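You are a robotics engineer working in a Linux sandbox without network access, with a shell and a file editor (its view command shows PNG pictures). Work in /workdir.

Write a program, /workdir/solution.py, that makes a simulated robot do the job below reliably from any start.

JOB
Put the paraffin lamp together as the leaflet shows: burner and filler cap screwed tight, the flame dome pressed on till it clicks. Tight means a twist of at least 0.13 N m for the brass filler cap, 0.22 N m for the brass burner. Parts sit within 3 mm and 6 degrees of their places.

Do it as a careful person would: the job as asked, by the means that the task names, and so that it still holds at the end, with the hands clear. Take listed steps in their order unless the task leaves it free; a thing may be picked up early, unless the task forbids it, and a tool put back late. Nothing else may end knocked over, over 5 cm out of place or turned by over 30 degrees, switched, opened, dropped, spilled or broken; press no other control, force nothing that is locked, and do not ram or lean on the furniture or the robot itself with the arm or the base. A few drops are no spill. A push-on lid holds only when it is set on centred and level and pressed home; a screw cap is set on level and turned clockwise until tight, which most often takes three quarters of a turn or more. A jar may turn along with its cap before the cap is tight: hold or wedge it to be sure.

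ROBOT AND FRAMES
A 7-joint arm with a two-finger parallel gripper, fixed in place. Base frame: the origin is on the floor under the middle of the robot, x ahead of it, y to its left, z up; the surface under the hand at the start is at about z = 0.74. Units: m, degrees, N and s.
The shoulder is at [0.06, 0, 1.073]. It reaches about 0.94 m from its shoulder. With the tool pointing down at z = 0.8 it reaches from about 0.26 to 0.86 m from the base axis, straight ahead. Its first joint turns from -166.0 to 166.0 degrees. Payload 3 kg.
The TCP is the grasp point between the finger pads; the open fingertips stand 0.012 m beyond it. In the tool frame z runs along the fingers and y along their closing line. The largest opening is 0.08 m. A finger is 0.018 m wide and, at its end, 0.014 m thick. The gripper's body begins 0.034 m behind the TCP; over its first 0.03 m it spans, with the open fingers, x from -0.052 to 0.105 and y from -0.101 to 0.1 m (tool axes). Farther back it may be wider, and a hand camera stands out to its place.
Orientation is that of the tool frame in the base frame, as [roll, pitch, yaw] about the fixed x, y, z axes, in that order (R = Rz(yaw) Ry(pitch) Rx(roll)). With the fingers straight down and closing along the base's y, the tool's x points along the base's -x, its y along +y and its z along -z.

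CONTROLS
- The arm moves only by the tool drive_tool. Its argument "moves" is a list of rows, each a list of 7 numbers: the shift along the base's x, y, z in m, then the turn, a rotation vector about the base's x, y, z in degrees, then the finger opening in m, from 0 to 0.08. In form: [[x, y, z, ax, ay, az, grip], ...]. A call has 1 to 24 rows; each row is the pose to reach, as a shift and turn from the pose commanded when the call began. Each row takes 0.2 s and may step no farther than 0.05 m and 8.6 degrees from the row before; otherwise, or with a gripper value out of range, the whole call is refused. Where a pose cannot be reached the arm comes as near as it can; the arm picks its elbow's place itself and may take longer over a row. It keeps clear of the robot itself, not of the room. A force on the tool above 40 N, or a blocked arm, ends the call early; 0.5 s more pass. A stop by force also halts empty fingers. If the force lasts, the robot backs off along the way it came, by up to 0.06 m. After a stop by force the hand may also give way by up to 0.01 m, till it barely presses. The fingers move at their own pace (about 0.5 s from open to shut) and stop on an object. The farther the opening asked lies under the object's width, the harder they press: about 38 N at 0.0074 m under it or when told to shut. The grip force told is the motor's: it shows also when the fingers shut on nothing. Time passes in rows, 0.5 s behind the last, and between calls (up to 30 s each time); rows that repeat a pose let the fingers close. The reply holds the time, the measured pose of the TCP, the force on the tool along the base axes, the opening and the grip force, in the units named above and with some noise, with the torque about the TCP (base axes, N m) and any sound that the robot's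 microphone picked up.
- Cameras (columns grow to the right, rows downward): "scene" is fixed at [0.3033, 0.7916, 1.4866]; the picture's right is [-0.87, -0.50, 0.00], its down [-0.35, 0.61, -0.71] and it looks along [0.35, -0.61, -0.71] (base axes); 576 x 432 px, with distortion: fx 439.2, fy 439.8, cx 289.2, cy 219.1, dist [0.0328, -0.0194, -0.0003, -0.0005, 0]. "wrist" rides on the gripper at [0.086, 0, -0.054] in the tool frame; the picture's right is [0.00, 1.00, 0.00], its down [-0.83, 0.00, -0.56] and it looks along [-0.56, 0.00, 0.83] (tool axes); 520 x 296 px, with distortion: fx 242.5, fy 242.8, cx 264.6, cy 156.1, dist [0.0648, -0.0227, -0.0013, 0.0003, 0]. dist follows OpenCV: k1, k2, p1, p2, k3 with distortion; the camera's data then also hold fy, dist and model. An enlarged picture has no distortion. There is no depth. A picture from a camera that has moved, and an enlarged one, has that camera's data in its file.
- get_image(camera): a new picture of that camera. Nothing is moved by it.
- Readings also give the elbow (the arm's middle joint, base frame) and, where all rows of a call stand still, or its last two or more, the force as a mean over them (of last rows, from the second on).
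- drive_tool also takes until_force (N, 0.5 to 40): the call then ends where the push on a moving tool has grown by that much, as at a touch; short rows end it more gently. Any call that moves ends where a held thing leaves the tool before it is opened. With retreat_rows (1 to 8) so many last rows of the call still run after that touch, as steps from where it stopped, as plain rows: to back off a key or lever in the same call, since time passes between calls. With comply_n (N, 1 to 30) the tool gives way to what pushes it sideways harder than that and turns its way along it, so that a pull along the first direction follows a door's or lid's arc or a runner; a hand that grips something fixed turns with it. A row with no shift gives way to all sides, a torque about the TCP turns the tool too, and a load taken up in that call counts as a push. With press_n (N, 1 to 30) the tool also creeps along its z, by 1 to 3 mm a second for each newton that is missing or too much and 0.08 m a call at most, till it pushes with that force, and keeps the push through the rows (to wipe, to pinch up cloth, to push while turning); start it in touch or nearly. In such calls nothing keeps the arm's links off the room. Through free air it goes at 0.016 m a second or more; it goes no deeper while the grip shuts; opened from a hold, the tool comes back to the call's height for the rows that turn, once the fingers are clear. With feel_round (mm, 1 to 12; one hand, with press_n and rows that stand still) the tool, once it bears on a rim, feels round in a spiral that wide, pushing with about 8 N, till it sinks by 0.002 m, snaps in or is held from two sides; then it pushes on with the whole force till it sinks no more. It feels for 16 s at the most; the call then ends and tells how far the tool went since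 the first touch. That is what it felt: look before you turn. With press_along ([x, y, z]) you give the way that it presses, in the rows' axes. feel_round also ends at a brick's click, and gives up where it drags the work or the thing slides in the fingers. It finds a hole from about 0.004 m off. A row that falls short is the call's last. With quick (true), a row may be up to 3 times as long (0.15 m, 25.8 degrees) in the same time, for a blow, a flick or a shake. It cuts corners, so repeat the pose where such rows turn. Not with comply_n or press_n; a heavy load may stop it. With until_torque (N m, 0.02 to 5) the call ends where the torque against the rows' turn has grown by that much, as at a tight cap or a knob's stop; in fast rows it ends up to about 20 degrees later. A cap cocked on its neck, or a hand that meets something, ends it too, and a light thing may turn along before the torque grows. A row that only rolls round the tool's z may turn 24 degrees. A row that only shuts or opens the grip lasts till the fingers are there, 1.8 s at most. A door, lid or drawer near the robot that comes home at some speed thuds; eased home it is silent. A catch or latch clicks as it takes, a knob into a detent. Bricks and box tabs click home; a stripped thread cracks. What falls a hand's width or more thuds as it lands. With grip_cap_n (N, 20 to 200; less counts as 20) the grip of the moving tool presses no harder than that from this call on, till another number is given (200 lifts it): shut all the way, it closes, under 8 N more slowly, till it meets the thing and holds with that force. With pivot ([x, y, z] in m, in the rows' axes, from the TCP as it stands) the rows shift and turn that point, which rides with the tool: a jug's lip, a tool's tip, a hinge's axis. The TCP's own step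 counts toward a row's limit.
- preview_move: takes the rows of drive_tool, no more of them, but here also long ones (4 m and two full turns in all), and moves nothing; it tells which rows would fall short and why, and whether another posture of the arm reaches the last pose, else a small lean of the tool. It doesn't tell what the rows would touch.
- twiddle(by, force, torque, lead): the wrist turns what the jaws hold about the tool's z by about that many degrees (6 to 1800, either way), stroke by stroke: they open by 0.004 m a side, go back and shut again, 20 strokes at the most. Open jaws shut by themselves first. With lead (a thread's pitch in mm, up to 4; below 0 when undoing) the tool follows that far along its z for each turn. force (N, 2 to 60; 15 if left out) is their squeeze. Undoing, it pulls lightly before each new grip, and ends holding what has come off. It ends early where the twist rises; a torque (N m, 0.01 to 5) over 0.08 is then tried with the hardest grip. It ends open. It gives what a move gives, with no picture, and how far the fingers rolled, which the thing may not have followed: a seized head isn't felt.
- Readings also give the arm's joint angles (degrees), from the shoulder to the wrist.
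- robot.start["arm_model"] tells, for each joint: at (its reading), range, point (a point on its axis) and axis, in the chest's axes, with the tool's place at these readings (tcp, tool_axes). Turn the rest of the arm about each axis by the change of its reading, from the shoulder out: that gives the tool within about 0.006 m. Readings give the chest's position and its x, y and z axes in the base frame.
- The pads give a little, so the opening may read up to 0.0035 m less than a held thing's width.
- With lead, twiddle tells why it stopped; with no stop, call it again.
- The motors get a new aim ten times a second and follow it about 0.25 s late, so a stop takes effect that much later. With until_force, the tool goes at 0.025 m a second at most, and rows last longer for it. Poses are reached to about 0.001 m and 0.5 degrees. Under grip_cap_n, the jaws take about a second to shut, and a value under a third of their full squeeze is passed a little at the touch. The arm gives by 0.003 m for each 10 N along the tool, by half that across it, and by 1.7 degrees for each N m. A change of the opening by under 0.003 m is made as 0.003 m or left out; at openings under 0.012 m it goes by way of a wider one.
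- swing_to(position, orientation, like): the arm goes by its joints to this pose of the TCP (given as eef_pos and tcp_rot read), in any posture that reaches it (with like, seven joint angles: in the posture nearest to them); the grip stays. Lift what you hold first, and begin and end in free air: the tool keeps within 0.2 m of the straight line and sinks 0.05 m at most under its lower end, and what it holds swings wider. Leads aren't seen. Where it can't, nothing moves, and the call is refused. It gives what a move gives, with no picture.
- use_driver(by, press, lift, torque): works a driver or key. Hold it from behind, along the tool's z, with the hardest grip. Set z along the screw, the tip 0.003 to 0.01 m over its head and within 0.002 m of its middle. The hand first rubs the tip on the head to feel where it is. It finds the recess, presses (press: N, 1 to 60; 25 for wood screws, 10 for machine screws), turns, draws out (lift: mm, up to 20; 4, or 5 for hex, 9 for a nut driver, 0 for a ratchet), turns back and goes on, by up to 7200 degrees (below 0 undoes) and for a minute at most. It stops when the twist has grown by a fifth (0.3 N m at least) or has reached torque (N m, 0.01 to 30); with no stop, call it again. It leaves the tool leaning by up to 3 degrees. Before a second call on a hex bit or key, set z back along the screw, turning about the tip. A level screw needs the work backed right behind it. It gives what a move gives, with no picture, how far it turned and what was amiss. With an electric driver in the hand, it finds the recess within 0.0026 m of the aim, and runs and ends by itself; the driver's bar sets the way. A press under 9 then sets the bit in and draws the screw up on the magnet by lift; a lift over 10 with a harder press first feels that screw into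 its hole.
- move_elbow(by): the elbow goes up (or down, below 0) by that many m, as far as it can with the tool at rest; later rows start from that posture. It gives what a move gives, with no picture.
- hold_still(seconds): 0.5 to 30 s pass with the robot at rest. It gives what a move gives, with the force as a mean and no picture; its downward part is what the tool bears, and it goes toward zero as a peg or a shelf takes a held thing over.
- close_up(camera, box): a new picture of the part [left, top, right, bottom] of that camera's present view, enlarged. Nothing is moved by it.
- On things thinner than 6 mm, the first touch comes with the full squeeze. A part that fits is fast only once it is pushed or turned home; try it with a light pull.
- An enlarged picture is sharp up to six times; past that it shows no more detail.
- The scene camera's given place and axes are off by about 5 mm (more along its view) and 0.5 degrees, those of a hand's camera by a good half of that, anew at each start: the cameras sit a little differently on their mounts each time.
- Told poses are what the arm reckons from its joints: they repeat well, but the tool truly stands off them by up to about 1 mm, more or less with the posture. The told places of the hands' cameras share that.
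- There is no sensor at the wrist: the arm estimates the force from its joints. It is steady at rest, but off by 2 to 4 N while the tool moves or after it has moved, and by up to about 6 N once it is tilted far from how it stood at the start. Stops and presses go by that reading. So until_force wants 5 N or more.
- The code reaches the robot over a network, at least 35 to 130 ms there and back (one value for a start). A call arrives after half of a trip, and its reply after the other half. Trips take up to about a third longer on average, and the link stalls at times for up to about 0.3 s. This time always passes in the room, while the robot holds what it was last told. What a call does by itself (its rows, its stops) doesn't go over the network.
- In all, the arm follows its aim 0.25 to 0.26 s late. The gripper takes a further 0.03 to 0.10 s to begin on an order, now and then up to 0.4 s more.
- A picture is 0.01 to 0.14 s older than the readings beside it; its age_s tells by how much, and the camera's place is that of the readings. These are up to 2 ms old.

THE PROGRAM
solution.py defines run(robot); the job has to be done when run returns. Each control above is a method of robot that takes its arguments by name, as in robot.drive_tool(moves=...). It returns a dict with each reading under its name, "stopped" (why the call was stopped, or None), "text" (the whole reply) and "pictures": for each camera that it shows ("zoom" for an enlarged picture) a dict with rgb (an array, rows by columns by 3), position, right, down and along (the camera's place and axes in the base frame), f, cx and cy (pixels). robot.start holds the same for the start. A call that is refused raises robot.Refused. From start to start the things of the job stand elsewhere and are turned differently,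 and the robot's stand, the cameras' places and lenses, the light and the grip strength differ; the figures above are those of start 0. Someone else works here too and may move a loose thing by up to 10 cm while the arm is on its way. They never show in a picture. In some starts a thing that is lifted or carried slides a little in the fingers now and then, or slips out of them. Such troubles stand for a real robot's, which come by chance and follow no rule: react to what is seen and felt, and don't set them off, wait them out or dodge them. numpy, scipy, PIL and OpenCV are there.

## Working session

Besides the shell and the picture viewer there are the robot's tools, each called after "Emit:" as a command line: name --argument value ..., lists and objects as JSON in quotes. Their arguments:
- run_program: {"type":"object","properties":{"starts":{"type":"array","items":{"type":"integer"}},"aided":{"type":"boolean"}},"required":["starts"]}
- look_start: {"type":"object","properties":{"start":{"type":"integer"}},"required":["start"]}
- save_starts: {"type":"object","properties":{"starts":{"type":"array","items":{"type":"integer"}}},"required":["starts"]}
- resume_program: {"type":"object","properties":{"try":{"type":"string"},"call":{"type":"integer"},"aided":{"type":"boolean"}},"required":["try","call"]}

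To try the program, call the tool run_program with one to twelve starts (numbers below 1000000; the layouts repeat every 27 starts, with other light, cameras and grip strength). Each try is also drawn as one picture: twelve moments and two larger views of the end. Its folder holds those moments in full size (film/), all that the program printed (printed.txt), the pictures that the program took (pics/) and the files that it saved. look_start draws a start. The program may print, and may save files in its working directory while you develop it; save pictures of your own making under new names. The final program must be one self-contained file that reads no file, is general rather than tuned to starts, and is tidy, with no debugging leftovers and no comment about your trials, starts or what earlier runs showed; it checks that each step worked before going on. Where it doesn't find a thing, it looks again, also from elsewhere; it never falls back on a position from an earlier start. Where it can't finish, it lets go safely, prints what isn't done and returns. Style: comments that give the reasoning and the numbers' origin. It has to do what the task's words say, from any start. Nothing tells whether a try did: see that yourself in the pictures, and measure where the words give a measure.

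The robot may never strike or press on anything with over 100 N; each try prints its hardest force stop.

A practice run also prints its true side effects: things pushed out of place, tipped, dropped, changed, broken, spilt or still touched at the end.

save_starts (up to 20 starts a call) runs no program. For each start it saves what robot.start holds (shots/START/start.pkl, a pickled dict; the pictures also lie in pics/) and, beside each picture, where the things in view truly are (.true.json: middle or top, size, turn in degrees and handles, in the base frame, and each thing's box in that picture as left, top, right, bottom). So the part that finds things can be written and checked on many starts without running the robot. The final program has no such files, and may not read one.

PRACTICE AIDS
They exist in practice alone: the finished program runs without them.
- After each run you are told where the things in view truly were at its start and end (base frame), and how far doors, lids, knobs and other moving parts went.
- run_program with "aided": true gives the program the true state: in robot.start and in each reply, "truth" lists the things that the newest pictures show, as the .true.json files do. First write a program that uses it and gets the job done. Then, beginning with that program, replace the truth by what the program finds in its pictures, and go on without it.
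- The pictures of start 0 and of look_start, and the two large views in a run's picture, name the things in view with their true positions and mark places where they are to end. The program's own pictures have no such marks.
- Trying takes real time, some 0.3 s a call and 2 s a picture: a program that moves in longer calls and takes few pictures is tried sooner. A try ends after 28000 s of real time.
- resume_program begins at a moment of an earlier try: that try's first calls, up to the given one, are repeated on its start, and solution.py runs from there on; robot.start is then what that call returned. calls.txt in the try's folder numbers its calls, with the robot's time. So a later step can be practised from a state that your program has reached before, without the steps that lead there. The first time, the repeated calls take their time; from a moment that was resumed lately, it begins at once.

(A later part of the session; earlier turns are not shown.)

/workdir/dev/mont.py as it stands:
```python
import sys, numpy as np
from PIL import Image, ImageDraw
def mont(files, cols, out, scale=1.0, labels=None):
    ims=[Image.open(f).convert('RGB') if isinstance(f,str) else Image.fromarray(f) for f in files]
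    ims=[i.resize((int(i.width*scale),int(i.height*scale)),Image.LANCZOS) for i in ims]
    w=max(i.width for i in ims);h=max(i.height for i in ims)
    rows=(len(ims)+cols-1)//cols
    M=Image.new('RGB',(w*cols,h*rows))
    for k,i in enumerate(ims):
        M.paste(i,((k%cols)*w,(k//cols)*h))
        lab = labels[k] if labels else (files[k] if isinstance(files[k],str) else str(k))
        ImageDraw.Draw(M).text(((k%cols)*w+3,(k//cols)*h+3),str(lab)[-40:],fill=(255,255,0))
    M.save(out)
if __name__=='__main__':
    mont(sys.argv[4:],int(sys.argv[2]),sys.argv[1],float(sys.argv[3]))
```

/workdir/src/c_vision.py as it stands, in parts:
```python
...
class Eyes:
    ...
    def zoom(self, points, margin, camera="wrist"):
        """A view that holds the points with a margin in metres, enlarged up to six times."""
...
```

```bash
cd /workdir && grep -v "stops so far: 1, the hardest at 42 N$" runs/011_start0/printed.txt | cut -c1-200 | sed -e 's/  */ /g' | head -150
```

```text
 [#25 ov30] calibrated 0.90 [1.67, 0.15, 1.0] [-0.29, 0.32, 0.23] [577.2 149.9 739.6] [622.5 122.4 819.5]
== red washer call 25 t=23.3
 [#25 ov30] grasp red washer [ 790. -194. 752.4 165.1 0. -0. ]
 [#27 ov31] measure red washer [ 790.3 -194.8 739.9] moved [ 0.3 -0.8 -0.1] tilt 0.0 share 0.97
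 [#28 ov32] measure red washer [ 790.2 -194.6 739.5] moved [-0.1 0.3 -0.4] tilt 0.0 share 0.98
 #31 drive_tool t=34.4 p=[0.7902, -0.1943, 0.7528] F=[0.8, -0.3, 1.3] M=[0.14, 0.06, -0.13] o=0.041 g=0.0 | stopped in row 10: the force on the tool changed by as much as was asked
 [#31 ov32] touch at [-0. 0.3 0.9]
 [#33 ov32] gripped 26.200000000000003 0.9 [-0.2 0.3 1. ]
 [#35 ov33] held red washer [-1.7 0. 13.8] moved [-2. -0.1 0.4] lean [-0.2 -0.3 -0. ] share 1.00 o 26.2 F [-0.3, 0.5, -1.8]
 [#37 ov34] held red washer [-1.2 0. 13.5] moved [ 0.4 0. -0.3] lean [-0. 0.3 -0. ] share 0.96 o 26.2 F [2.0, -1.0, -0.6]
 [#38 ov35] measure filler neck [621.8 121.8 820.6] moved [-0.6 -0.6 1.1] tilt 0.0 share 0.75
 [#39 ov35] over [ 0.3 -0.1 -0.1 -0.1 -0.1 0.1]
 [#40 ov35] down True [ 0.4 0.3 -0.4 0. 0.2 -0.2] [1.3, 0.6, 1.1]
 [#44 ov36] measure red washer [622.4 121.8 826.8] moved [0.6 0. 6.2] tilt 1.6 share 0.31
== filler cap call 44 t=52.5
 [#44 ov36] grasp filler cap [ 666. -118. 753.8 59. 0. -0. ]
 [#46 ov37] measure filler cap [ 666.9 -118.4 740.1] moved [ 0.9 -0.4 0.1] tilt 0.0 share 0.80
 [#47 ov38] measure filler cap [ 666.9 -118.6 740. ] moved [-0. -0.2 -0.1] tilt 0.0 share 0.76
 [#51 ov38] gripped 24.299999999999997 22.2 [-0.1 0.1 -0.3]
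 [#53 ov39] held filler cap [-1.1 -0. 14.3] moved [-1.2 0.1 0.9] lean [ 0.1 -0.5 -0. ] share 0.93 o 24.3 F [1.0, 1.2, -2.4]
 [#56 ov40] held filler cap [-1.2 -0. 14.4] moved [-0.2 0. 0.1] lean [-0.4 0. -0. ] share 0.86 o 24.3 F [0.3, -1.0, -1.0]
 [#57 ov41] measure filler neck [623.3 122.2 820.7] moved [1.5 0.4 0.2] tilt 0.0 share 0.55
 [#58 ov41] over [-0.2 0.2 0.2 0.1 -0. -0.1]
 #59 drive_tool t=73.0 p=[0.6251, 0.1232, 0.8525] F=[1.5, 0.9, -0.9] M=[-0.27, 0.23, -0.08] o=0.0243 g=22.4 | stopped in row 5: the force on the tool changed by as much as was asked
 [#59 ov41] down False [ 0.6 0.8 13.3 0.1 -0. -0.3] [1.5, 0.9, -0.9]
 [#61 ov41] pressed [ 0.2 0.8 5. 0.1 -0. -0.2] [-0.3, 0.8, 7.1] [-0.05, 0.37, -0.16]
 [#62 ov41] turn [ 0. 0. 2.8 -20. -0. 0.1] [-1.8, 0.2, 9.2] [-0.11, -0.17, -0.17] 0.0239
 #63 drive_tool t=80.1 p=[0.6241, 0.122, 0.842] F=[1.3, 0.5, 0.8] M=[0.0, 0.22, 0.03] o=0.0239 g=37.3 | stopped in row 5: the torque grew by the amount asked; the commanded pose is now the measur
 [#63 ov41] turn [ -0.4 -0.4 2.8 -30. -0. 0.3] [1.3, 0.5, 0.8] [0.0, 0.22, 0.03] 0.0239
 [#64 ov41] rest [ -0.2 -0.3 2.8 -30. -0.1 0.3] [1.3, 0.4, 0.3] [-0.01, 0.21, 0.03] 0.0239
 [#65 ov41] rest [ -0.2 -0.3 2.8 -30. -0.1 0.3] [1.4, 0.3, 0.3] [0.0, 0.22, 0.03] 0.0239
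 [#69 ov42] measure filler cap [622.5 122. 828.3] moved [-0.8 -0.1 3.5] tilt 0.4 share 0.89
== wick tube call 69 t=86.5
 [#69 ov42] grasp wick tube [744. 155. 798. 162.8 0. -0. ]
 [#71 ov43] measure wick tube [745.2 154.2 739.7] moved [ 1.2 -0.8 -0.3] tilt 0.0 share 0.87
 [#72 ov44] measure wick tube [745.4 154.4 739.7] moved [ 0.2 0.2 -0. ] tilt 0.0 share 0.84
 [#76 ov44] gripped 11.799999999999999 31.0 [-0.2 0. 0.1]
 [#78 ov45] held wick tube [-1.9 -0.1 56.7] moved [-2.2 0.1 -1.4] lean [-0. -2.5 -0. ] share 0.79 o 11.8 F [1.5, 0.4, -2.6]
 [#80 ov46] held wick tube [-2.2 0. 57.2] moved [-0.3 0.1 0.4] lean [-0.1 0. -0. ] share 0.86 o 11.8 F [2.0, 0.1, -0.1]
 [#81 ov47] measure tank [576.7 149.7 740.2] moved [-0.5 -0.2 0.6] tilt 0.0 share 0.71
 [#82 ov47] over [ 0.2 -0. 0.3 0.1 -0. -0. ]
 [#84 ov47] down True [ 0.3 0.4 0.7 0.1 -0. -0.1] [-0.8, -0.6, 4.9]
 [#88 ov48] measure wick tube [577.5 150.4 793.8] moved [ 0.8 0.7 -0.4] tilt 0.7 share 0.84
== cork washer call 88 t=116.2
 [#88 ov48] grasp cork washer [546. -6. 766.4 69.3 0. -0. ]
 [#90 ov49] measure cork washer [546.1 -6.4 753.6] moved [ 0.1 -0.4 -0.4] tilt 0.0 share 0.91
 [#91 ov50] measure cork washer [546.2 -6.1 753.4] moved [ 0. 0.3 -0.2] tilt 0.0 share 0.88
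 #94 drive_tool t=124.2 p=[0.5464, -0.0064, 0.7665] F=[0.7, 0.3, 0.7] M=[0.23, 0.14, -0.26] o=0.0559 g=0.1 | stopped in row 10: the force on the tool changed by as much as was asked
 [#94 ov50] touch at [ 0.2 -0.3 0.7]
 [#96 ov50] gripped 40.7 17.9 [-0.2 0.3 0.9]
 [#98 ov51] held cork washer [ 0.5 0. 13. ] moved [ 0.4 0.3 -0.3] lean [-0.1 0.1 -0. ] share 0.78 o 40.7 F [1.4, 0.6, -1.6]
 [#100 ov52] held cork washer [ 0.6 0. 13. ] moved [ 0.1 -0. -0. ] lean [0.1 0.1 0. ] share 0.78 o 40.7 F [0.5, 0.5, -0.1]
 [#101 ov53] measure tank [576.9 149.8 740.3] moved [0.2 0.1 0.1] tilt 0.0 share 0.93
 [#102 ov53] over [ 0.4 -0.3 0.3 -0.2 0. 0.2]
 [#104 ov53] down True [ 0. -0.1 4.4 -0.3 0. 0.2] [1.8, 0.6, 0.3]
 [#108 ov54] measure cork washer [577.5 149.2 819.7] moved [ 0.6 -0.6 -0.6] tilt 0.1 share 0.99
== burner call 108 t=145.3
 [#108 ov54] grasp burner [676. 440. 773. 65.5 0. -0. ]
 [#110 ov55] measure burner [676.1 440.4 739.7] moved [ 0.1 0.4 -0.3] tilt 0.0 share 0.93
 [#111 ov56] measure burner [676. 440.5 739.4] moved [-0.1 0.1 -0.3] tilt 0.0 share 0.93
 [#115 ov56] gripped 27.599999999999998 23.2 [-0.1 -0.2 0.5]
 [#117 ov57] held burner [-0.9 -0.2 33.3] moved [-0.6 -0.1 -0.1] lean [0.1 0.1 0. ] share 0.98 o 27.6 F [0.3, -0.2, -3.6]
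 [#120 ov58] held burner [-0.9 -0.3 33.3] moved [-0.1 -0.1 -0. ] lean [ 0.1 -0.1 -0. ] share 0.95 o 27.6 F [1.1, -0.6, -1.3]
 [#121 ov59] measure tank [577.6 149.7 740.2] moved [ 0.7 -0.1 -0.1] tilt 0.0 share 0.95
 [#122 ov59] over [-0.3 -0.1 -0.2 -0.2 -0.2 -0.3]
 #124 drive_tool t=172.7 p=[0.5771, 0.1501, 0.8638] F=[-1.7, 1.7, 0.9] M=[0.16, 0.03, -0.09] o=0.0276 g=23.1 | stopped in row 14: the force on the tool changed by as much as was asked
 [#124 ov59] down False [-1.4 0.1 6.2 -0.3 -0.3 -0.3] [-1.7, 1.7, 0.9]
 [#126 ov59] pressed [-1.4 0.2 6.2 -0.3 -0.1 -0.3] [-6.8, -0.6, 8.6] [0.28, 0.12, -0.12]
 [#127 ov59] turn [ 0.5 -0.1 5.9 -20.1 -0. 0.2] [-4.4, 2.5, 8.4] [-0.18, 0.14, 0.0] 0.0268
 [#128 ov59] turn [ 0.3 -0.9 5.6 -39.9 -0. 0.2] [-4.3, -1.2, 7.9] [0.14, 0.12, -0.14] 0.0268
 [#129 ov59] turn [ -0.1 -1.6 5.6 -60.2 0.2 0.1] [-4.2, -6.8, 9.1] [0.09, -0.09, -0.12] 0.0268
 [#130 ov59] turn [ -0.6 -2. 5.5 -80.3 0.2 -0.1] [-7.0, -8.8, 8.4] [-0.17, 0.25, -0.19] 0.0268
 [#131 ov59] turn [ -0.4 -0.7 6. -100.1 0.2 0.2] [-10.2, -11.7, 9.5] [0.03, 0.25, -0.29] 0.0268
 [#132 ov59] turn [ -0.3 0.6 6.6 -120.1 -0. -0.1] [-7.9, -10.8, 9.4] [0.18, 0.41, -0.16] 0.0268
 [#133 ov59] turn [ -0.5 1.5 6.5 -140.1 0.1 -0.1] [-11.8, -6.4, 9.2] [0.08, 0.1, -0.15] 0.0268
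 [#134 ov59] turn [ -0.7 1.6 6.3 -160. -0. -0.1] [-12.7, -3.8, 11.0] [0.16, 0.22, -0.15] 0.0268
 [#135 ov59] turn [ -0.4 1.8 6.3 -180. -0. 0. ] [-12.2, 0.0, 9.7] [-0.29, 0.15, -0.12] 0.0268
 [#136 ov59] turn [ 0.4 1.9 6.6 -199.7 -0. 0.1] [-12.1, 4.7, 8.3] [0.19, 0.24, -0.1] 0.0268
 [#137 ov59] turn [ 0.2 1.5 6.4 -219.8 -0. -0.2] [-9.7, 8.0, 6.8] [-0.11, 0.29, -0.27] 0.0268
 [#138 ov59] turn [ 1.4 1.3 6.4 -239.6 0.3 -0.1] [-6.9, 11.0, 8.7] [-0.04, -0.07, -0.19] 0.0268
 [#139 ov59] turn [ 1.4 0.9 6.3 -259.6 0.2 0.1] [-2.5, 13.2, 9.2] [0.07, 0.09, -0.11] 0.0268
 [#140 ov59] turn [ 1.6 -0.2 6.7 -279.7 -0.1 0.3] [1.2, 14.5, 9.4] [-0.07, 0.16, -0.16] 0.0268
 [#141 ov59] turn [ 1.5 -0.4 6.4 -299.8 0.4 0. ] [7.3, 13.4, 9.6] [0.11, 0.15, -0.07] 0.0268
 [#147 ov59] turn [ 3.1 -3.1 5.2 -50. -0.7 0.3] [14.5, 7.2, 8.1] [0.25, -0.2, -0.28] 0.027
 [#148 ov59] turn [ -2.1 -7.9 4.9 -70.4 -0. 0. ] [9.2, -10.0, 12.1] [-0.14, -0.23, -0.26] 0.027
 [#149 ov59] turn [ -6.8 2.3 5.5 -90.2 0.8 -0.3] [-10.3, -6.4, 13.2] [0.1, -0.08, -0.23] 0.027
 [#150 ov59] turn [ -3.4 5.5 6.7 -109.6 1.5 -0.6] [-17.4, 4.7, 13.6] [0.06, 0.56, -0.16] 0.0268
 [#151 ov59] turn [ 8.6 -1.5 5. -129.7 -0.9 -0.3] [8.0, 3.9, 3.4] [-0.02, 0.43, -0.31] 0.0268
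 [#152 ov59] turn [ 5.2 -1.7 5.9 -150.2 -1.2 -1. ] [17.6, 1.6, 10.5] [0.05, -0.31, -0.03] 0.0268
 [#153 ov59] turn [ -3. 2.5 4.4 -169.8 0.1 0.1] [11.2, 5.4, 9.1] [-0.33, -0.25, -0.22] 0.027
 [#154 ov59] turn [ -3.8 2.2 4.5 -189.9 0.3 0.3] [1.2, 10.3, 11.7] [-0.8, -0.2, -0.27] 0.027
 [#155 ov59] turn [ -1.6 1.3 5.2 -209.7 0.9 0.7] [-2.5, 12.6, 9.3] [-0.11, 0.17, -0.33] 0.0268
 [#156 ov59] turn [ 1.8 1.1 4.5 -229.6 0.5 0.1] [2.1, 14.6, 10.3] [-0.07, 0.2, -0.11] 0.0268
 [#157 ov59] turn [ 2.7 -0.9 5. -249.7 0.7 0. ] [9.9, 12.7, 9.8] [0.12, -0.06, -0.23] 0.0268
 [#158 ov59] turn [ 1.3 -0.2 4.4 -269.8 0.2 0.2] [13.4, 10.8, 9.7] [0.37, 0.12, -0.31] 0.0268
 #159 drive_tool t=255.9 p=[0.5784, 0.1515, 0.8614] F=[3.6, 2.8, -4.8] M=[-0.05, 0.31, -0.05] o=0.0268 g=37.7 | stopped in row 4: the torque grew by the amount asked; the commanded pose is now th
 [#159 ov59] turn [ -0.1 1.5 3.8 -277.9 -0.2 0.2] [3.6, 2.8, -4.8] [-0.05, 0.31, -0.05] 0.0268
 [#160 ov59] rest [ 0. 1.6 3.8 -277.9 -0.2 0.2] [2.2, 2.4, -4.2] [0.02, 0.2, 0.01] 0.0268
 [#161 ov59] rest [ 0. 1.5 3.8 -277.9 -0.2 0.2] [2.1, 2.5, -4.1] [0.02, 0.18, 0.02] 0.0268
 [#165 ov60] measure burner [579.6 151. 828.2] moved [2. 1.3 3.9] tilt 0.1 share 0.93
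== shade ring call 165 t=262.7
 [#165 ov60] grasp shade ring [752.3 -44.5 756.7 -82.7 0. -0. ]
 [#167 ov61] measure shade ring [819.9 -36.3 739.4] moved [ 0.9 -0.3 -0.6] tilt 0.0 share 0.81
 [#168 ov62] measure shade ring [820. -36.7 739.6] moved [ 0.2 -0.4 0.2] tilt 0.0 share 0.81
 [#172 ov62] gripped 2.7 37.6 [ 0.6 0.1 -0.1]
 [#174 ov63] held shade ring [ 0.3 67.1 17.5] moved [0.2 0.5 0.4] lean [0. 0. 0.] share 0.82 o 2.7 F [0.5, 0.6, -2.2]
 [#177 ov64] held shade ring [ 0.3 67.1 17.7] moved [-0.1 0. 0.2] lean [0.1 0. 0. ] share 0.83 o 2.7 F [2.8, -0.8, -1.6]
 [#178 ov65] measure burner [578.9 151.3 828.2] moved [-0.7 0.4 0. ] tilt 0.1 share 0.95
 [#179 ov65] over [ 0.6 -0.2 0.2 0.1 -0.1 0. ]
 [#181 ov65] down True [ 0.1 -0.3 -0.2 0. -0.1 0. ] [0.3, 0.7, -0.7]
 [#185 ov66] measure shade ring [578.7 150.8 848. ] moved [-0.2 -0.5 -0.2] tilt 0.2 share 0.83
== chimney holder call 185 t=291.8
 [#185 ov66] grasp chimney holder [506. 504. 753.8 58.5 0. -0. ]
 [#187 ov67] measure chimney holder [506.3 504.3 738.9] moved [ 0.3 0.3 -1.1] tilt 0.0 share 0.91
 [#188 ov68] measure chimney holder [506.4 504.2 738.9] moved [ 0. -0.1 0. ] tilt 0.0 share 0.91
 [#192 ov68] gripped 55.1 23.2 [ 0.3 -0.1 0.5]
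 [#194 ov69] held chimney holder [-0.4 0. 13.5] moved [-0.5 -0.3 -0.8] lean [-0.1 -0. 0. ] share 0.86 o 55.1 F [1.6, -0.3, -3.1]
 [#196 ov70] held chimney holder [-0.4 0. 13.5] moved [ 0.1 0. -0. ] lean [0. 0.1 0. ] share 0.90 o 55.1 F [1.1, 1.1, -1.2]
 [#197 ov71] measure burner [579.1 151.3 828.3] moved [ 0.2 -0.1 0.1] tilt 0.1 share 0.95
 [#198 ov71] over [-0.3 -0.3 -0.5 -0.1 0.1 0.2]
 [#199 ov71] down True [-0.2 0.1 0.1 -0.1 0.1 0.2] [0.3, 0.6, 2.6]
 [#203 ov72] measure chimney holder [579.1 150.9 852.1] moved [-0. -0.3 -0.1] tilt 0.1 share 0.98
== flame dome call 203 t=319.1
 [#203 ov72] grasp flame dome [800. 166. 760.5 42.6 0. -0. ]
 [#205 ov73] measure flame dome [801.1 165.8 739.9] moved [ 1.1 -0.2 -0.1] tilt 0.0 share 0.96
 [#206 ov74] measure flame dome [800.9 165.7 739.5] moved [-0.2 -0.1 -0.4] tilt 0.0 share 0.96
 [#210 ov74] gripped 31.2 22.5 [ 0.4 -0.1 0.3]
 [#212 ov75] held flame dome [-0.1 0. 20.5] moved [-0.4 -0.2 -0.3] lean [-0.2 0. 0. ] share 0.96 o 31.2 F [0.8, -0.1, -1.3]
 [#214 ov76] held flame dome [-0. -0. 20.5] moved [ 0.1 -0.1 -0. ] lean [ 0.1 0.1 -0. ] share 0.95 o 31.2 F [0.6, 0.4, -1.4]
 [#215 ov77] measure burner [579.2 151.5 828.1] moved [ 0.1 0.3 -0.2] tilt 0.1 share 0.90
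 [#216 ov77] over [ 0.5 0. 0.4 0.1 0.1 -0.1]
 #217 drive_tool t=339.1 p=[0.5791, 0.1518, 0.8845] F=[-0.3, -0.5, 1.4] M=[0.03, 0.03, -0.03] o=0.0312 g=22.7 | stopped in row 13: the force on the tool changed by as much as was asked
 [#217 ov77] down False [-0. 0.3 7.9 0.1 0.1 -0.1] [-0.3, -0.5, 1.4]
 [#221 ov78] measure flame dome [579.3 151.2 864. ] moved [ 0.1 -0.4 7.9] tilt 0.0 share 0.98
 #224 drive_tool t=349.7 p=[0.5787, 0.1511, 0.898] F=[-5.0, -0.5, 17.2] M=[0.05, 0.23, -0.35] o=0.0 g=30.0 | heard: snap
 #225 drive_tool t=352.2 p=[0.5798, 0.1515, 0.8978] F=[-1.9, 0.4, 3.6] M=[-0.16, 0.16, -0.27] o=0.0 g=0.1 | stops so far: 1, the hardest at 42 N / stopped in row 11: the force on the tool passed 
 [#225 ov78] pressed [ 0.6 -0. 7.7 -0. 0. 0. ] [-1.9, 0.4, 3.6]
 [#228 ov79] measure flame dome [579. 151.2 862.8] moved [-0.3 -0. -1.1] tilt 0.0 share 0.98
== glass chimney call 228 t=355.5
 [#228 ov79] grasp glass chimney [768. 318. 865. 54.2 0. -0. ]
 [#230 ov80] measure glass chimney [768.3 317.3 739.5] moved [ 0.3 -0.7 -0.5] tilt 0.0 share 0.76
 [#231 ov81] measure glass chimney [768.4 317.7 739.5] moved [0.1 0.3 0. ] tilt 0.0 share 0.77
 [#235 ov81] gripped 38.199999999999996 18.7 [ 0.2 -0.2 0. ]
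 [#237 ov82] held glass chimney [ -0.8 0.8 124.9] moved [-0.8 0.1 -0.1] lean [-0.2 -0. 0. ] share 0.74 o 38.2 F [0.9, 0.4, -2.4]
 [#239 ov83] held glass chimney [ -0.5 0.9 124.7] moved [ 0.3 0.1 -0.2] lean [-0.1 -0.1 0. ] share 0.77 o 38.2 F [0.5, 0.1, -1.3]
 [#240 ov84] measure chimney holder [579. 150.8 852.1] moved [-0.1 -0.1 -0.1] tilt 0.1 share 0.86
 [#241 ov84] over [ 0.1 0.1 -0.3 -0.2 0. 0.1]
 [#242 ov84] down True [ 0.2 -0.1 0.4 -0.2 0. 0. ] [0.4, 0.6, 1.8]
 [#246 ov85] measure glass chimney [578.8 149.7 856.5] moved [-0.2 -1.2 0.4] tilt 0.1 share 0.77
== shade call 246 t=380.8
```

View /workdir/runs/011_start0/film.png

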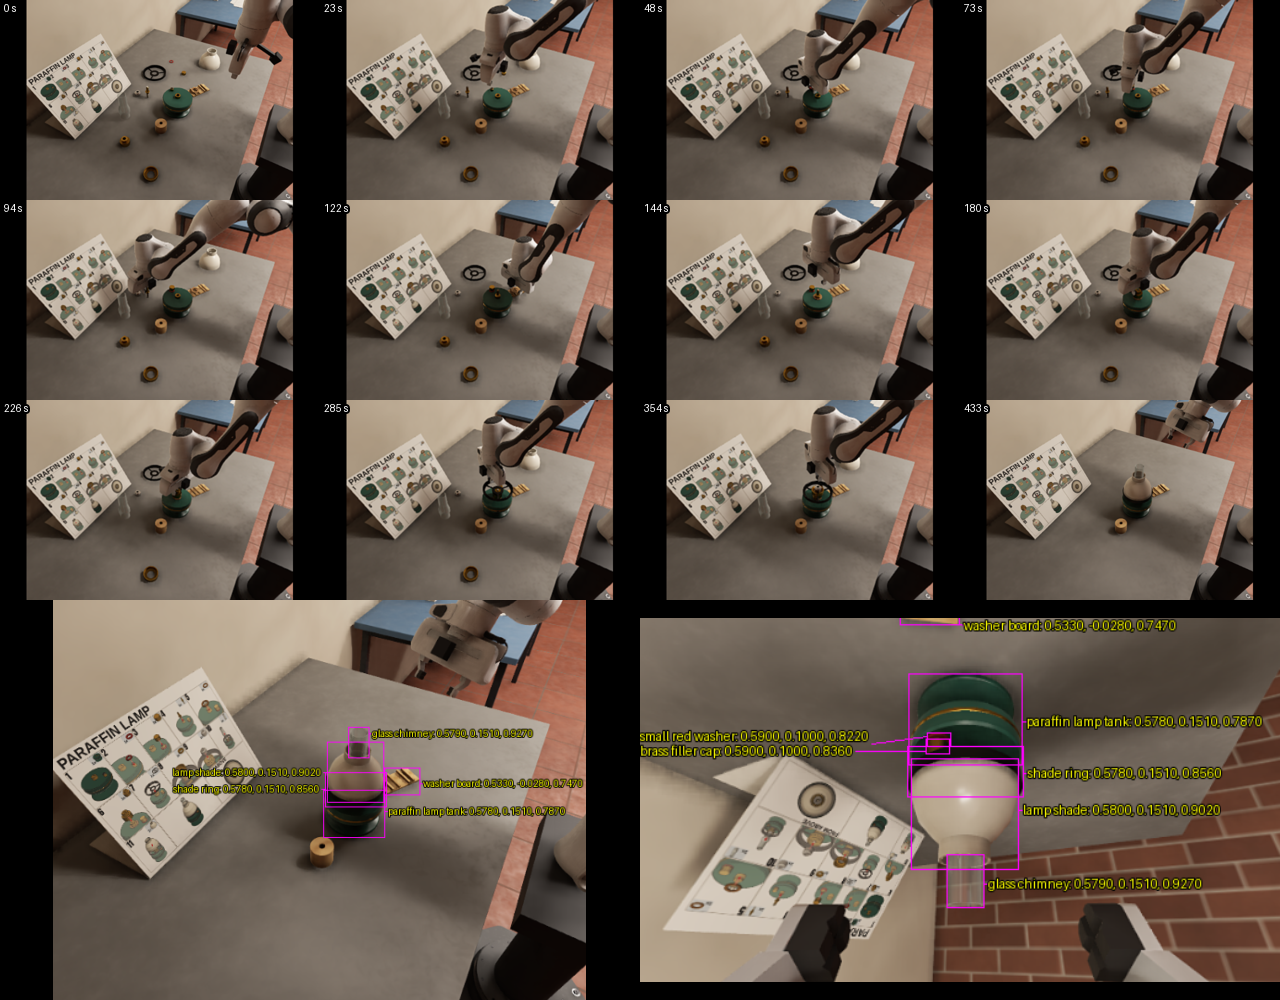

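```bash
cd /workdir && python3 dev/mont.py /tmp/m.png 3 1 runs/011_start0/ov/03{3,6}.jpg runs/011_start0/ov/04{1,2,8}.jpg runs/011_start0/ov/05{4,8}.jpg runs/011_start0/ov/060.jpg runs/011_start0/ov/079.jpg && echo ok
```

```text
ok
```

View /tmp/m.png

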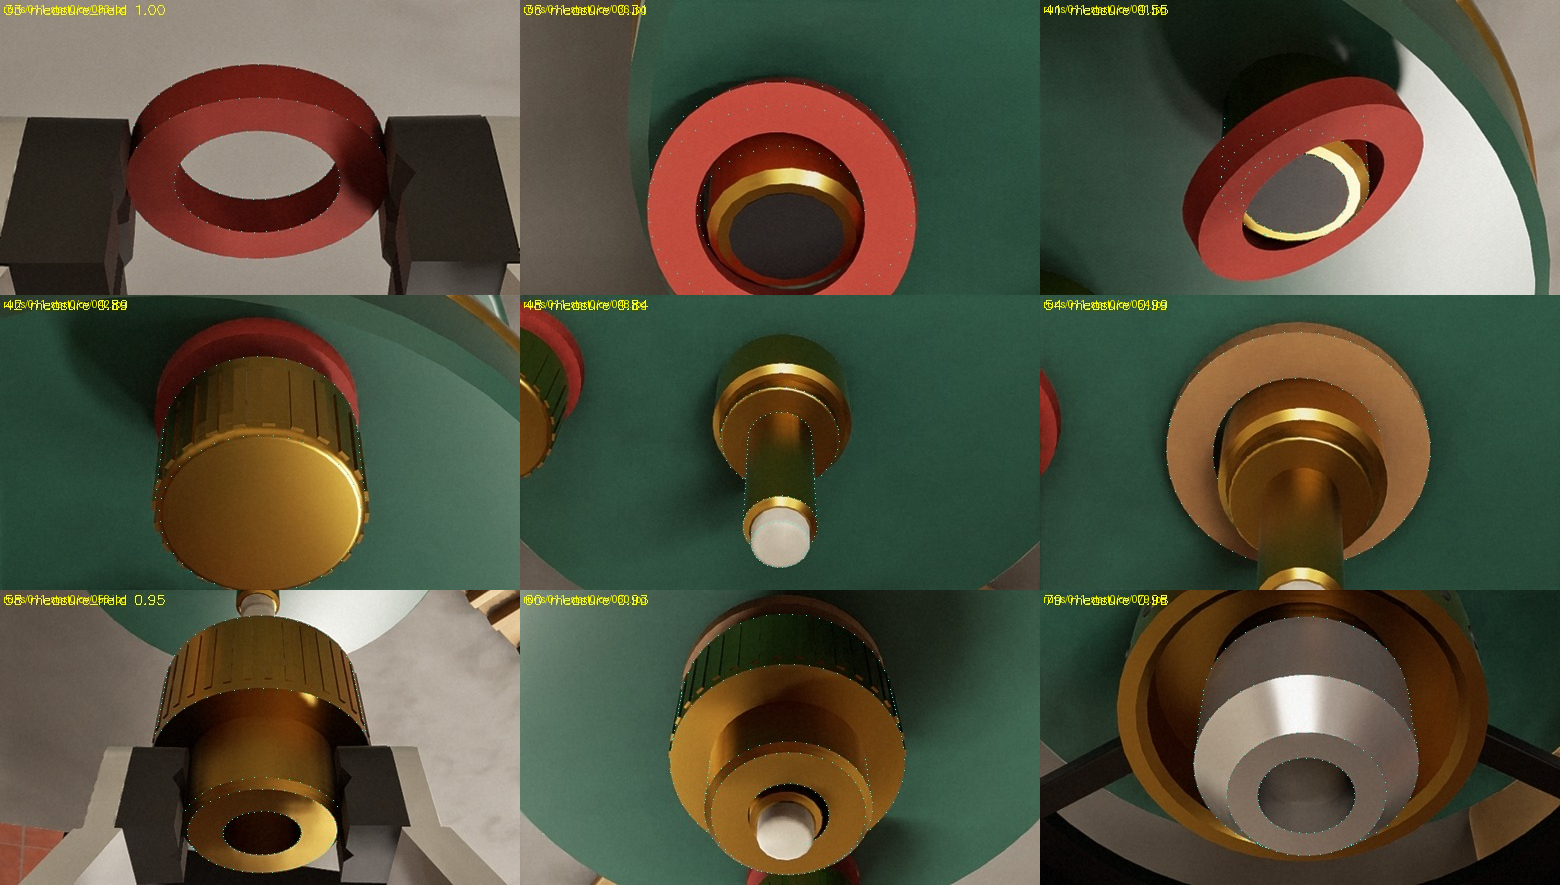

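```bash
cd /workdir && python3 - <<'E'
import pickle,numpy as np
log=pickle.load(open('runs/011_start0/rec.pkl','rb'))
print([t for t in log[165][2]['truth'] if t['name']=='brass burner'])
last=None
for i,(n,kw,r) in enumerate(log):
    if 40<=i<=70 or 120<=i<=166 or 220<=i<=229:
        T={t['name']:t for t in r.get('truth',[])}
        s=' | '.join('%s %s %s %s'%(k[-6:],T[k]['centre'],T[k].get('yaw'),T[k].get('foot_top_z')) for k in ('paraffin lamp tank','brass filler cap' if i<100 else 'brass burner' if i<200 else 'steel flame dome') if k in T)
        if s!=last: print(i,n,s)
        last=s
print(log[63][2]['text'][-300:]); print(log[61][2]['text'][-300:]);print(log[224][2]['text'][-300:]);print(log[225][2]['text'][-400:])
E
```

```text
[{'name': 'brass burner', 'centre': [0.578, 0.151, 0.846], 'size': [0.042, 0.042, 0.034], 'yaw': 83.0, 'tilt': 0, 'foot_top_z': [0.829, 0.863]}]
40 drive_tool p tank [0.576, 0.15, 0.787] -31.0 [0.74, 0.834] | er cap [0.666, -0.118, 0.748] -85.0 [0.74, 0.756]
52 drive_tool p tank [0.576, 0.15, 0.787] -31.0 [0.74, 0.834] | er cap [0.667, -0.118, 0.788] -85.0 [0.78, 0.796]
54 drive_tool p tank [0.576, 0.15, 0.787] -31.0 [0.74, 0.834] | er cap [0.659, -0.007, 0.868] -26.0 [0.86, 0.876]
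55 drive_tool p tank [0.576, 0.15, 0.787] -31.0 [0.74, 0.834] | er cap [0.622, 0.123, 0.868] 48.0 [0.86, 0.876]
58 drive_tool p tank [0.576, 0.15, 0.787] -31.0 [0.74, 0.834] | er cap [0.624, 0.123, 0.848] 49.0 [0.84, 0.856]
59 drive_tool p tank [0.576, 0.15, 0.787] -31.0 [0.74, 0.834] | er cap [0.625, 0.123, 0.847] 49.0 [0.839, 0.855]
61 drive_tool p tank [0.576, 0.15, 0.787] -31.0 [0.74, 0.834] | er cap [0.624, 0.123, 0.839] 52.0 [0.828, 0.85]
62 drive_tool p tank [0.576, 0.15, 0.787] -31.0 [0.74, 0.834] | er cap [0.624, 0.123, 0.837] 34.0 [0.825, 0.85]
63 drive_tool p tank [0.576, 0.15, 0.787] -31.0 [0.74, 0.834] | er cap [0.623, 0.122, 0.837] 24.0 [0.825, 0.85]
64 drive_tool p tank [0.576, 0.15, 0.787] -31.0 [0.74, 0.834] | er cap [0.624, 0.122, 0.837] 24.0 [0.825, 0.85]
66 drive_tool p tank [0.576, 0.15, 0.787] -31.0 [0.74, 0.834] | er cap [0.622, 0.123, 0.836] 23.0 [0.828, 0.844]
120 close_up p tank [0.576, 0.15, 0.787] -31.0 [0.74, 0.834] | burner [0.578, 0.15, 0.912] -7.0 [0.895, 0.93]
121 close_up p tank [0.576, 0.15, 0.787] -31.0 [0.74, 0.834] | burner [0.578, 0.15, 0.912] -7.0 [0.895, 0.929]
122 drive_tool p tank [0.576, 0.15, 0.787] -31.0 [0.74, 0.834] | burner [0.578, 0.15, 0.891] -7.0 [0.873, 0.908]
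123 drive_tool p tank [0.576, 0.15, 0.787] -31.0 [0.74, 0.834] | burner [0.578, 0.149, 0.866] -7.0 [0.849, 0.883]
124 drive_tool p tank [0.576, 0.15, 0.787] -31.0 [0.74, 0.834] | burner [0.576, 0.15, 0.847] -8.0 [0.83, 0.864]
127 drive_tool p tank [0.577, 0.15, 0.787] -31.0 [0.74, 0.834] | burner [0.577, 0.15, 0.847] -20.0 [0.83, 0.864]
128 drive_tool p tank [0.577, 0.15, 0.787] -31.0 [0.74, 0.834] | burner [0.577, 0.15, 0.847] -40.0 [0.83, 0.864]
129 drive_tool p tank [0.577, 0.15, 0.787] -31.0 [0.74, 0.834] | burner [0.577, 0.15, 0.847] -60.0 [0.83, 0.864]
130 drive_tool p tank [0.577, 0.15, 0.787] -31.0 [0.74, 0.834] | burner [0.577, 0.15, 0.847] -80.0 [0.83, 0.864]
131 drive_tool p tank [0.577, 0.151, 0.788] -31.0 [0.74, 0.836] | burner [0.578, 0.152, 0.847] -99.0 [0.83, 0.865]
132 drive_tool p tank [0.577, 0.152, 0.788] -31.0 [0.739, 0.837] | burner [0.578, 0.153, 0.848] -119.0 [0.83, 0.865]
133 drive_tool p tank [0.577, 0.152, 0.789] -32.0 [0.739, 0.838] | burner [0.579, 0.153, 0.848] -139.0 [0.83, 0.865]
134 drive_tool p tank [0.577, 0.152, 0.789] -33.0 [0.739, 0.838] | burner [0.579, 0.153, 0.848] -159.0 [0.83, 0.865]
135 drive_tool p tank [0.578, 0.152, 0.789] -33.0 [0.739, 0.838] | burner [0.579, 0.152, 0.848] -179.0 [0.83, 0.865]
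136 drive_tool p tank [0.578, 0.153, 0.789] -34.0 [0.739, 0.839] | burner [0.58, 0.152, 0.848] 161.0 [0.83, 0.866]
137 drive_tool p tank [0.578, 0.152, 0.789] -34.0 [0.739, 0.838] | burner [0.58, 0.151, 0.848] 141.0 [0.83, 0.865]
138 drive_tool p tank [0.58, 0.152, 0.789] -36.0 [0.739, 0.84] | burner [0.581, 0.15, 0.848] 122.0 [0.83, 0.866]
139 drive_tool p tank [0.58, 0.152, 0.789] -36.0 [0.738, 0.84] | burner [0.58, 0.15, 0.848] 102.0 [0.83, 0.866]
140 drive_tool p tank [0.58, 0.151, 0.79] -37.0 [0.738, 0.842] | burner [0.58, 0.149, 0.848] 82.0 [0.83, 0.866]
141 drive_tool p tank [0.581, 0.151, 0.79] -39.0 [0.739, 0.84] | burner [0.58, 0.148, 0.848] 61.0 [0.83, 0.866]
142 drive_tool p tank [0.582, 0.152, 0.787] -39.0 [0.74, 0.834] | burner [0.582, 0.152, 0.845] 61.0 [0.828, 0.862]
143 drive_tool p tank [0.582, 0.153, 0.787] -39.0 [0.74, 0.834] | burner [0.582, 0.153, 0.846] -154.0 [0.829, 0.863]
144 drive_tool p tank [0.582, 0.153, 0.787] -39.0 [0.74, 0.834] | burner [0.582, 0.153, 0.847] -26.0 [0.83, 0.864]
145 drive_tool p tank [0.581, 0.151, 0.788] -39.0 [0.74, 0.836] | burner [0.58, 0.15, 0.848] -26.0 [0.83, 0.865]
146 drive_tool p tank [0.581, 0.151, 0.787] -39.0 [0.74, 0.835] | burner [0.581, 0.151, 0.847] -27.0 [0.83, 0.864]
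147 drive_tool p tank [0.582, 0.147, 0.787] -43.0 [0.74, 0.835] | burner [0.581, 0.147, 0.847] -47.0 [0.83, 0.864]
148 drive_tool p tank [0.576, 0.142, 0.787] -52.0 [0.74, 0.834] | burner [0.576, 0.142, 0.847] -68.0 [0.83, 0.864]
149 drive_tool p tank [0.57, 0.152, 0.788] -63.0 [0.74, 0.836] | burner [0.571, 0.152, 0.847] -87.0 [0.83, 0.865]
150 drive_tool p tank [0.572, 0.156, 0.789] -68.0 [0.739, 0.84] | burner [0.574, 0.156, 0.849] -107.0 [0.831, 0.866]
151 drive_tool p tank [0.587, 0.149, 0.787] -83.0 [0.74, 0.835] | burner [0.587, 0.149, 0.847] -128.0 [0.83, 0.864]
152 drive_tool p tank [0.586, 0.149, 0.789] -83.0 [0.74, 0.837] | burner [0.584, 0.149, 0.848] -148.0 [0.83, 0.866]
153 drive_tool p tank [0.576, 0.153, 0.787] -74.0 [0.74, 0.834] | burner [0.576, 0.153, 0.846] -168.0 [0.829, 0.863]
154 drive_tool p tank [0.575, 0.153, 0.787] -73.0 [0.74, 0.834] | burner [0.575, 0.153, 0.846] 172.0 [0.829, 0.863]
155 drive_tool p tank [0.577, 0.152, 0.788] -75.0 [0.74, 0.836] | burner [0.577, 0.151, 0.847] 152.0 [0.829, 0.864]
156 drive_tool p tank [0.58, 0.152, 0.788] -78.0 [0.74, 0.835] | burner [0.58, 0.151, 0.847] 132.0 [0.829, 0.864]
157 drive_tool p tank [0.582, 0.15, 0.788] -81.0 [0.739, 0.837] | burner [0.581, 0.149, 0.847] 112.0 [0.829, 0.864]
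158 drive_tool p tank [0.58, 0.15, 0.788] -79.0 [0.739, 0.836] | burner [0.58, 0.15, 0.846] 92.0 [0.829, 0.864]
159 drive_tool p tank [0.578, 0.151, 0.787] -77.0 [0.74, 0.834] | burner [0.578, 0.151, 0.846] 84.0 [0.829, 0.863]
162 drive_tool p tank [0.578, 0.151, 0.787] -77.0 [0.74, 0.834] | burner [0.578, 0.151, 0.846] 83.0 [0.829, 0.863]
220 drive_tool p tank [0.578, 0.151, 0.787] -77.0 [0.74, 0.834] | e dome [0.579, 0.151, 0.875] 63.0 [0.864, 0.886]
224 drive_tool p tank [0.578, 0.151, 0.787] -77.0 [0.74, 0.834] | e dome [0.578, 0.151, 0.874] 63.0 [0.863, 0.885]
225 drive_tool p tank [0.578, 0.151, 0.787] -77.0 [0.74, 0.834] | e dome [0.578, 0.151, 0.874] 62.0 [0.863, 0.885]
 -145.3]
elbow: [0.2669, 0.025, 1.3242]
joints allow a turn about the tool's z of: [310.0, -100.0]
chest position: [-0.0001, -0.0, 1.0732]
chest axes: [[1.0, 0.0, 0.0], [0.0, 1.0, 0.0], [0.0, 0.0, 1.0]]
stopped in row 5: the torque grew by the amount asked; the commanded pose is now the measured one
.16]
opening: 0.0239
gripper_force: 36.6
joint angles: [-1.6, 25.7, 13.6, 121.1, -10.1, 34.1, -173.2]
elbow: [0.27, 0.0139, 1.3232]
joints allow a turn about the tool's z of: [340.0, -70.0]
chest position: [-0.0003, -0.0, 1.0732]
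chest axes: [[1.0, 0.0, 0.0002], [0.0, 1.0, 0.0], [-0.0002, 0.0, 1.0]]
: 0.0
gripper_force: 30.0
joint angles: [10.5, 13.7, 5.7, 129.2, -2.3, 37.1, -38.4]
elbow: [0.2111, 0.036, 1.36]
joints allow a turn about the tool's z of: [200.0, -210.0]
chest position: [-0.0005, 0.0, 1.0729]
chest axes: [[1.0, 0.0, 0.0005], [0.0, 1.0, 0.0001], [-0.0005, -0.0001, 1.0]]
heard: snap
 37.4, -38.5]
elbow: [0.2111, 0.036, 1.36]
joints allow a turn about the tool's z of: [200.0, -210.0]
chest position: [-0.0003, 0.0001, 1.0729]
chest axes: [[1.0, 0.0, 0.0002], [0.0, 1.0, 0.0], [-0.0002, 0.0, 1.0]]
stops so far: 1, the hardest at 42 N
stopped in row 11: the force on the tool passed its limit at 42 N (the readings are from after the stop); the commanded pose is now the measured one
```

```bash
cd /workdir && ls runs; for r in runs/00[1-4]*; do echo $r $(ls $r/pics/*.png | wc -l); done; ls pics | head -30
```

```text
002_start0
003_start0
004_start0
005_start0
006_start0
007_start12
007_start7
008_start0
009_start0
010_start0
011_start0
runs/002_start0 8
runs/003_start0 10
runs/004_start0 18
```

```bash
cd /workdir && ls runs/002_start0/pics/*.png runs/003_start0/pics/*.png && python3 dev/mont.py /tmp/m.png 6 0.35 runs/002_start0/pics/*.png runs/003_start0/pics/*.png && echo ok
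```

```text
runs/002_start0/pics/000_scene.png
runs/002_start0/pics/000_wrist.png
runs/002_start0/pics/001_zoom.png
runs/002_start0/pics/002_zoom.png
runs/002_start0/pics/003_zoom.png
runs/002_start0/pics/004_zoom.png
runs/002_start0/pics/005_zoom.png
runs/002_start0/pics/006_zoom.png
runs/003_start0/pics/000_scene.png
runs/003_start0/pics/000_wrist.png
runs/003_start0/pics/002_wrist.png
runs/003_start0/pics/003_zoom.png
runs/003_start0/pics/004_zoom.png
runs/003_start0/pics/005_zoom.png
runs/003_start0/pics/006_zoom.png
runs/003_start0/pics/007_zoom.png
runs/003_start0/pics/008_zoom.png
runs/003_start0/pics/009_zoom.png
ok
```

View /tmp/m.png

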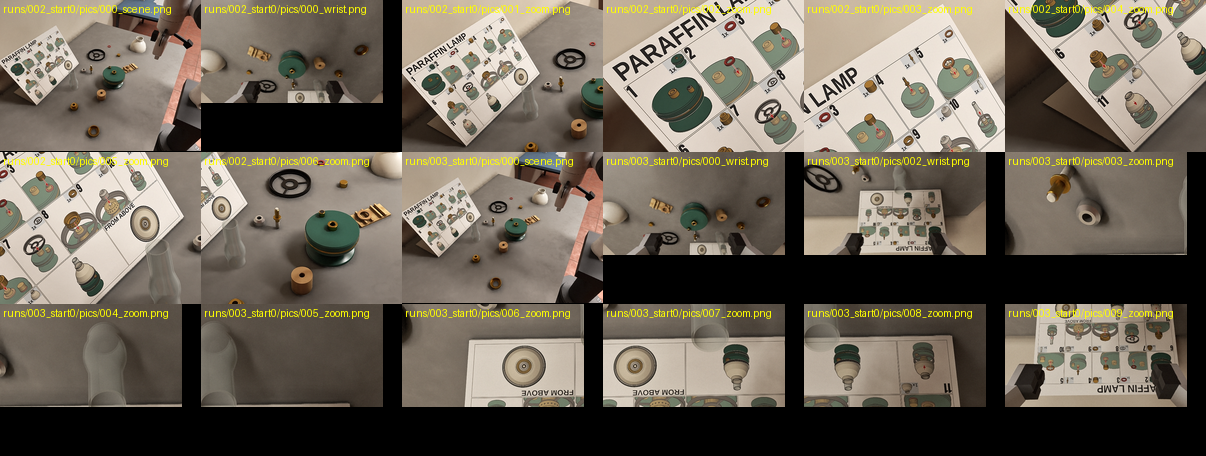

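```bash
cd /workdir && python3 - <<'E'
import glob,sys
sys.path.insert(0,'dev')
from mont import mont
from PIL import Image
import numpy as np
f=sorted(glob.glob('runs/004_start0/pics/*zoom.png'))
mont([np.array(Image.open(x).convert('RGB').rotate(180)) for x in f],5,'/tmp/m.png',0.45,[x[-12:] for x in f])
E
```

```text
(no output)
```

View /tmp/m.png

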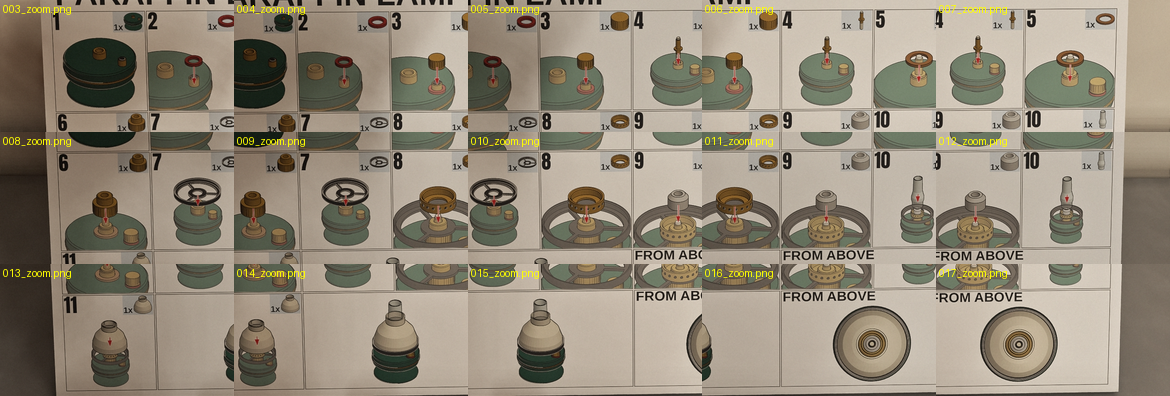

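```bash
cd /workdir && python3 - <<'E'
import sys
sys.path.insert(0,'dev')
from mont import mont
from PIL import Image
import numpy as np
def c(n,box,s): 
    im=Image.open('runs/004_start0/pics/%s_zoom.png'%n).convert('RGB').rotate(180).crop(box)
    return np.array(im.resize((int(im.width*s),int(im.height*s)),Image.BICUBIC))
mont([c('011',(170,90,390,260),2.4),c('012',(220,85,360,260),2.4),c('007',(200,100,400,250),2.6)],3,'/tmp/m.png',1,['9','10','5'])
E
```

```text
(no output)
```

View /tmp/m.png

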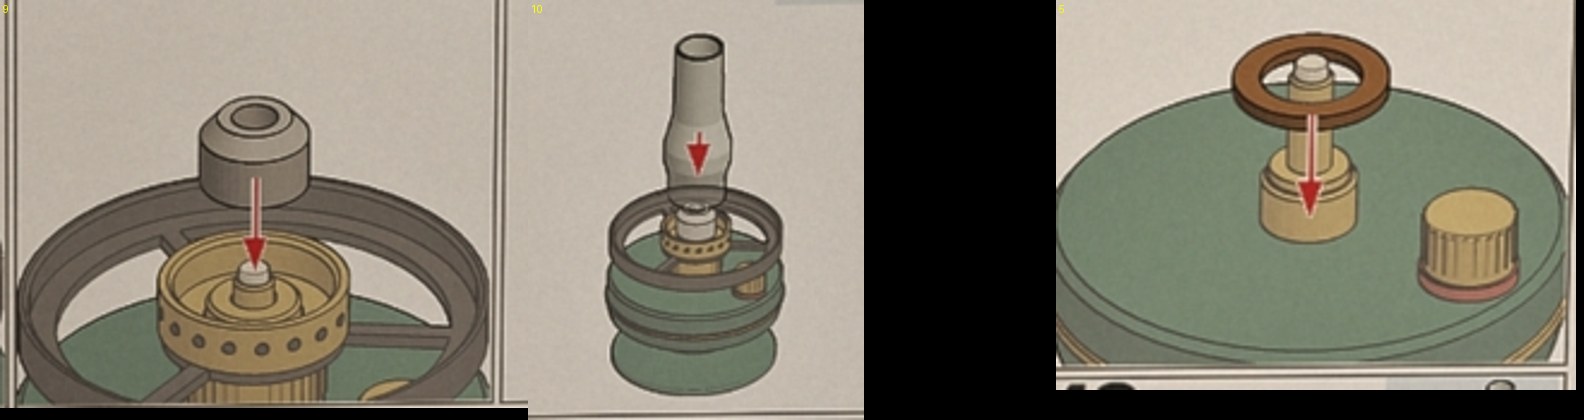

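```bash
cd /workdir && python3 - <<'E'
import pickle,numpy as np
log=pickle.load(open('runs/011_start0/rec.pkl','rb'))
for name,rng in (('wick tube',range(74,87)),('small red washer',range(32,46))):
  for i in rng:
    n,kw,r=log[i]
    T={t['name']:t for t in r.get('truth',[])}
    if name in T and 'eef_pos' in r: print(i,n,r['eef_pos'],r['tcp_rot'],{k:v for k,v in T[name].items() if k not in('name','size')})
E
```

```text
74 drive_tool [0.746, 0.155, 0.8011] [179.9, 0.0, -17.3] {'centre': [0.744, 0.155, 0.777], 'yaw': 153.0, 'tilt': 0, 'foot_top_z': [0.74, 0.815]}
75 drive_tool [0.7452, 0.1543, 0.7978] [179.9, 0.1, -17.3] {'centre': [0.744, 0.155, 0.777], 'yaw': 153.0, 'tilt': 0, 'foot_top_z': [0.74, 0.815]}
76 drive_tool [0.7452, 0.1544, 0.7978] [179.9, 0.0, -17.3] {'centre': [0.744, 0.155, 0.778], 'yaw': 153.0, 'tilt': 0, 'foot_top_z': [0.74, 0.815]}
77 drive_tool [0.7453, 0.1544, 0.8379] [179.9, 0.1, -17.3] {'centre': [0.744, 0.155, 0.818], 'yaw': 153.0, 'tilt': 0, 'foot_top_z': [0.78, 0.855]}
79 drive_tool [0.5778, 0.1504, 0.9149] [179.8, -2.6, -113.4] {'centre': [0.578, 0.15, 0.895], 'yaw': 56.0, 'tilt': 3, 'foot_top_z': [0.857, 0.933]}
82 drive_tool [0.577, 0.1498, 0.8958] [-180.0, -2.4, -113.7] {'centre': [0.577, 0.15, 0.875], 'yaw': 56.0, 'tilt': 2, 'foot_top_z': [0.837, 0.913]}
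83 drive_tool [0.5769, 0.1505, 0.8718] [-180.0, -2.4, -113.7] {'centre': [0.577, 0.15, 0.851], 'yaw': 55.0, 'tilt': 2, 'foot_top_z': [0.813, 0.889]}
84 drive_tool [0.5771, 0.1502, 0.8521] [180.0, -2.3, -113.7] {'centre': [0.577, 0.151, 0.832], 'yaw': 55.0, 'tilt': 2, 'foot_top_z': [0.794, 0.87]}
85 drive_tool [0.577, 0.1502, 0.8521] [179.9, -2.4, -113.7] {'centre': [0.577, 0.151, 0.831], 'yaw': 55.0, 'tilt': 0, 'foot_top_z': [0.794, 0.869]}
86 drive_tool [0.5766, 0.1502, 0.9241] [179.9, -2.4, -113.7] {'centre': [0.577, 0.151, 0.831], 'yaw': 55.0, 'tilt': 0, 'foot_top_z': [0.794, 0.869]}
32 drive_tool [0.79, -0.1943, 0.7529] [179.8, 0.2, -15.3] {'centre': [0.79, -0.194, 0.742], 'yaw': 175.0, 'tilt': 0, 'foot_top_z': [0.74, 0.744]}
33 drive_tool [0.79, -0.1943, 0.7529] [179.8, 0.2, -15.3] {'centre': [0.79, -0.194, 0.742], 'yaw': 175.0, 'tilt': 0, 'foot_top_z': [0.74, 0.744]}
34 drive_tool [0.7902, -0.1948, 0.7934] [179.8, 0.2, -15.3] {'centre': [0.79, -0.195, 0.782], 'yaw': 175.0, 'tilt': 0, 'foot_top_z': [0.78, 0.785]}
36 drive_tool [0.6219, 0.121, 0.8718] [-179.8, 0.1, -117.3] {'centre': [0.622, 0.121, 0.861], 'yaw': 73.0, 'tilt': 0, 'foot_top_z': [0.859, 0.863]}
39 drive_tool [0.6217, 0.1205, 0.8519] [-179.8, 0.1, -117.8] {'centre': [0.621, 0.121, 0.841], 'yaw': 72.0, 'tilt': 0, 'foot_top_z': [0.839, 0.843]}
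40 drive_tool [0.6217, 0.121, 0.8336] [179.8, 0.4, -117.7] {'centre': [0.621, 0.121, 0.832], 'yaw': 80.0, 'tilt': 29, 'foot_top_z': [0.823, 0.84]}
41 drive_tool [0.6214, 0.1213, 0.8326] [179.8, 0.4, -117.7] {'centre': [0.622, 0.121, 0.832], 'yaw': 80.0, 'tilt': 29, 'foot_top_z': [0.823, 0.84]}
42 drive_tool [0.621, 0.1204, 0.8815] [179.8, 0.4, -117.8] {'centre': [0.622, 0.121, 0.832], 'yaw': 80.0, 'tilt': 29, 'foot_top_z': [0.823, 0.84]}
43 drive_tool [0.621, 0.1204, 0.8814] [179.8, 0.4, -117.7] {'centre': [0.622, 0.121, 0.832], 'yaw': 80.0, 'tilt': 29, 'foot_top_z': [0.823, 0.84]}
45 drive_tool [0.6662, -0.1183, 0.8076] [179.8, 0.2, -121.0] {'centre': [0.622, 0.121, 0.832], 'yaw': 80.0, 'tilt': 29, 'foot_top_z': [0.823, 0.84]}
```

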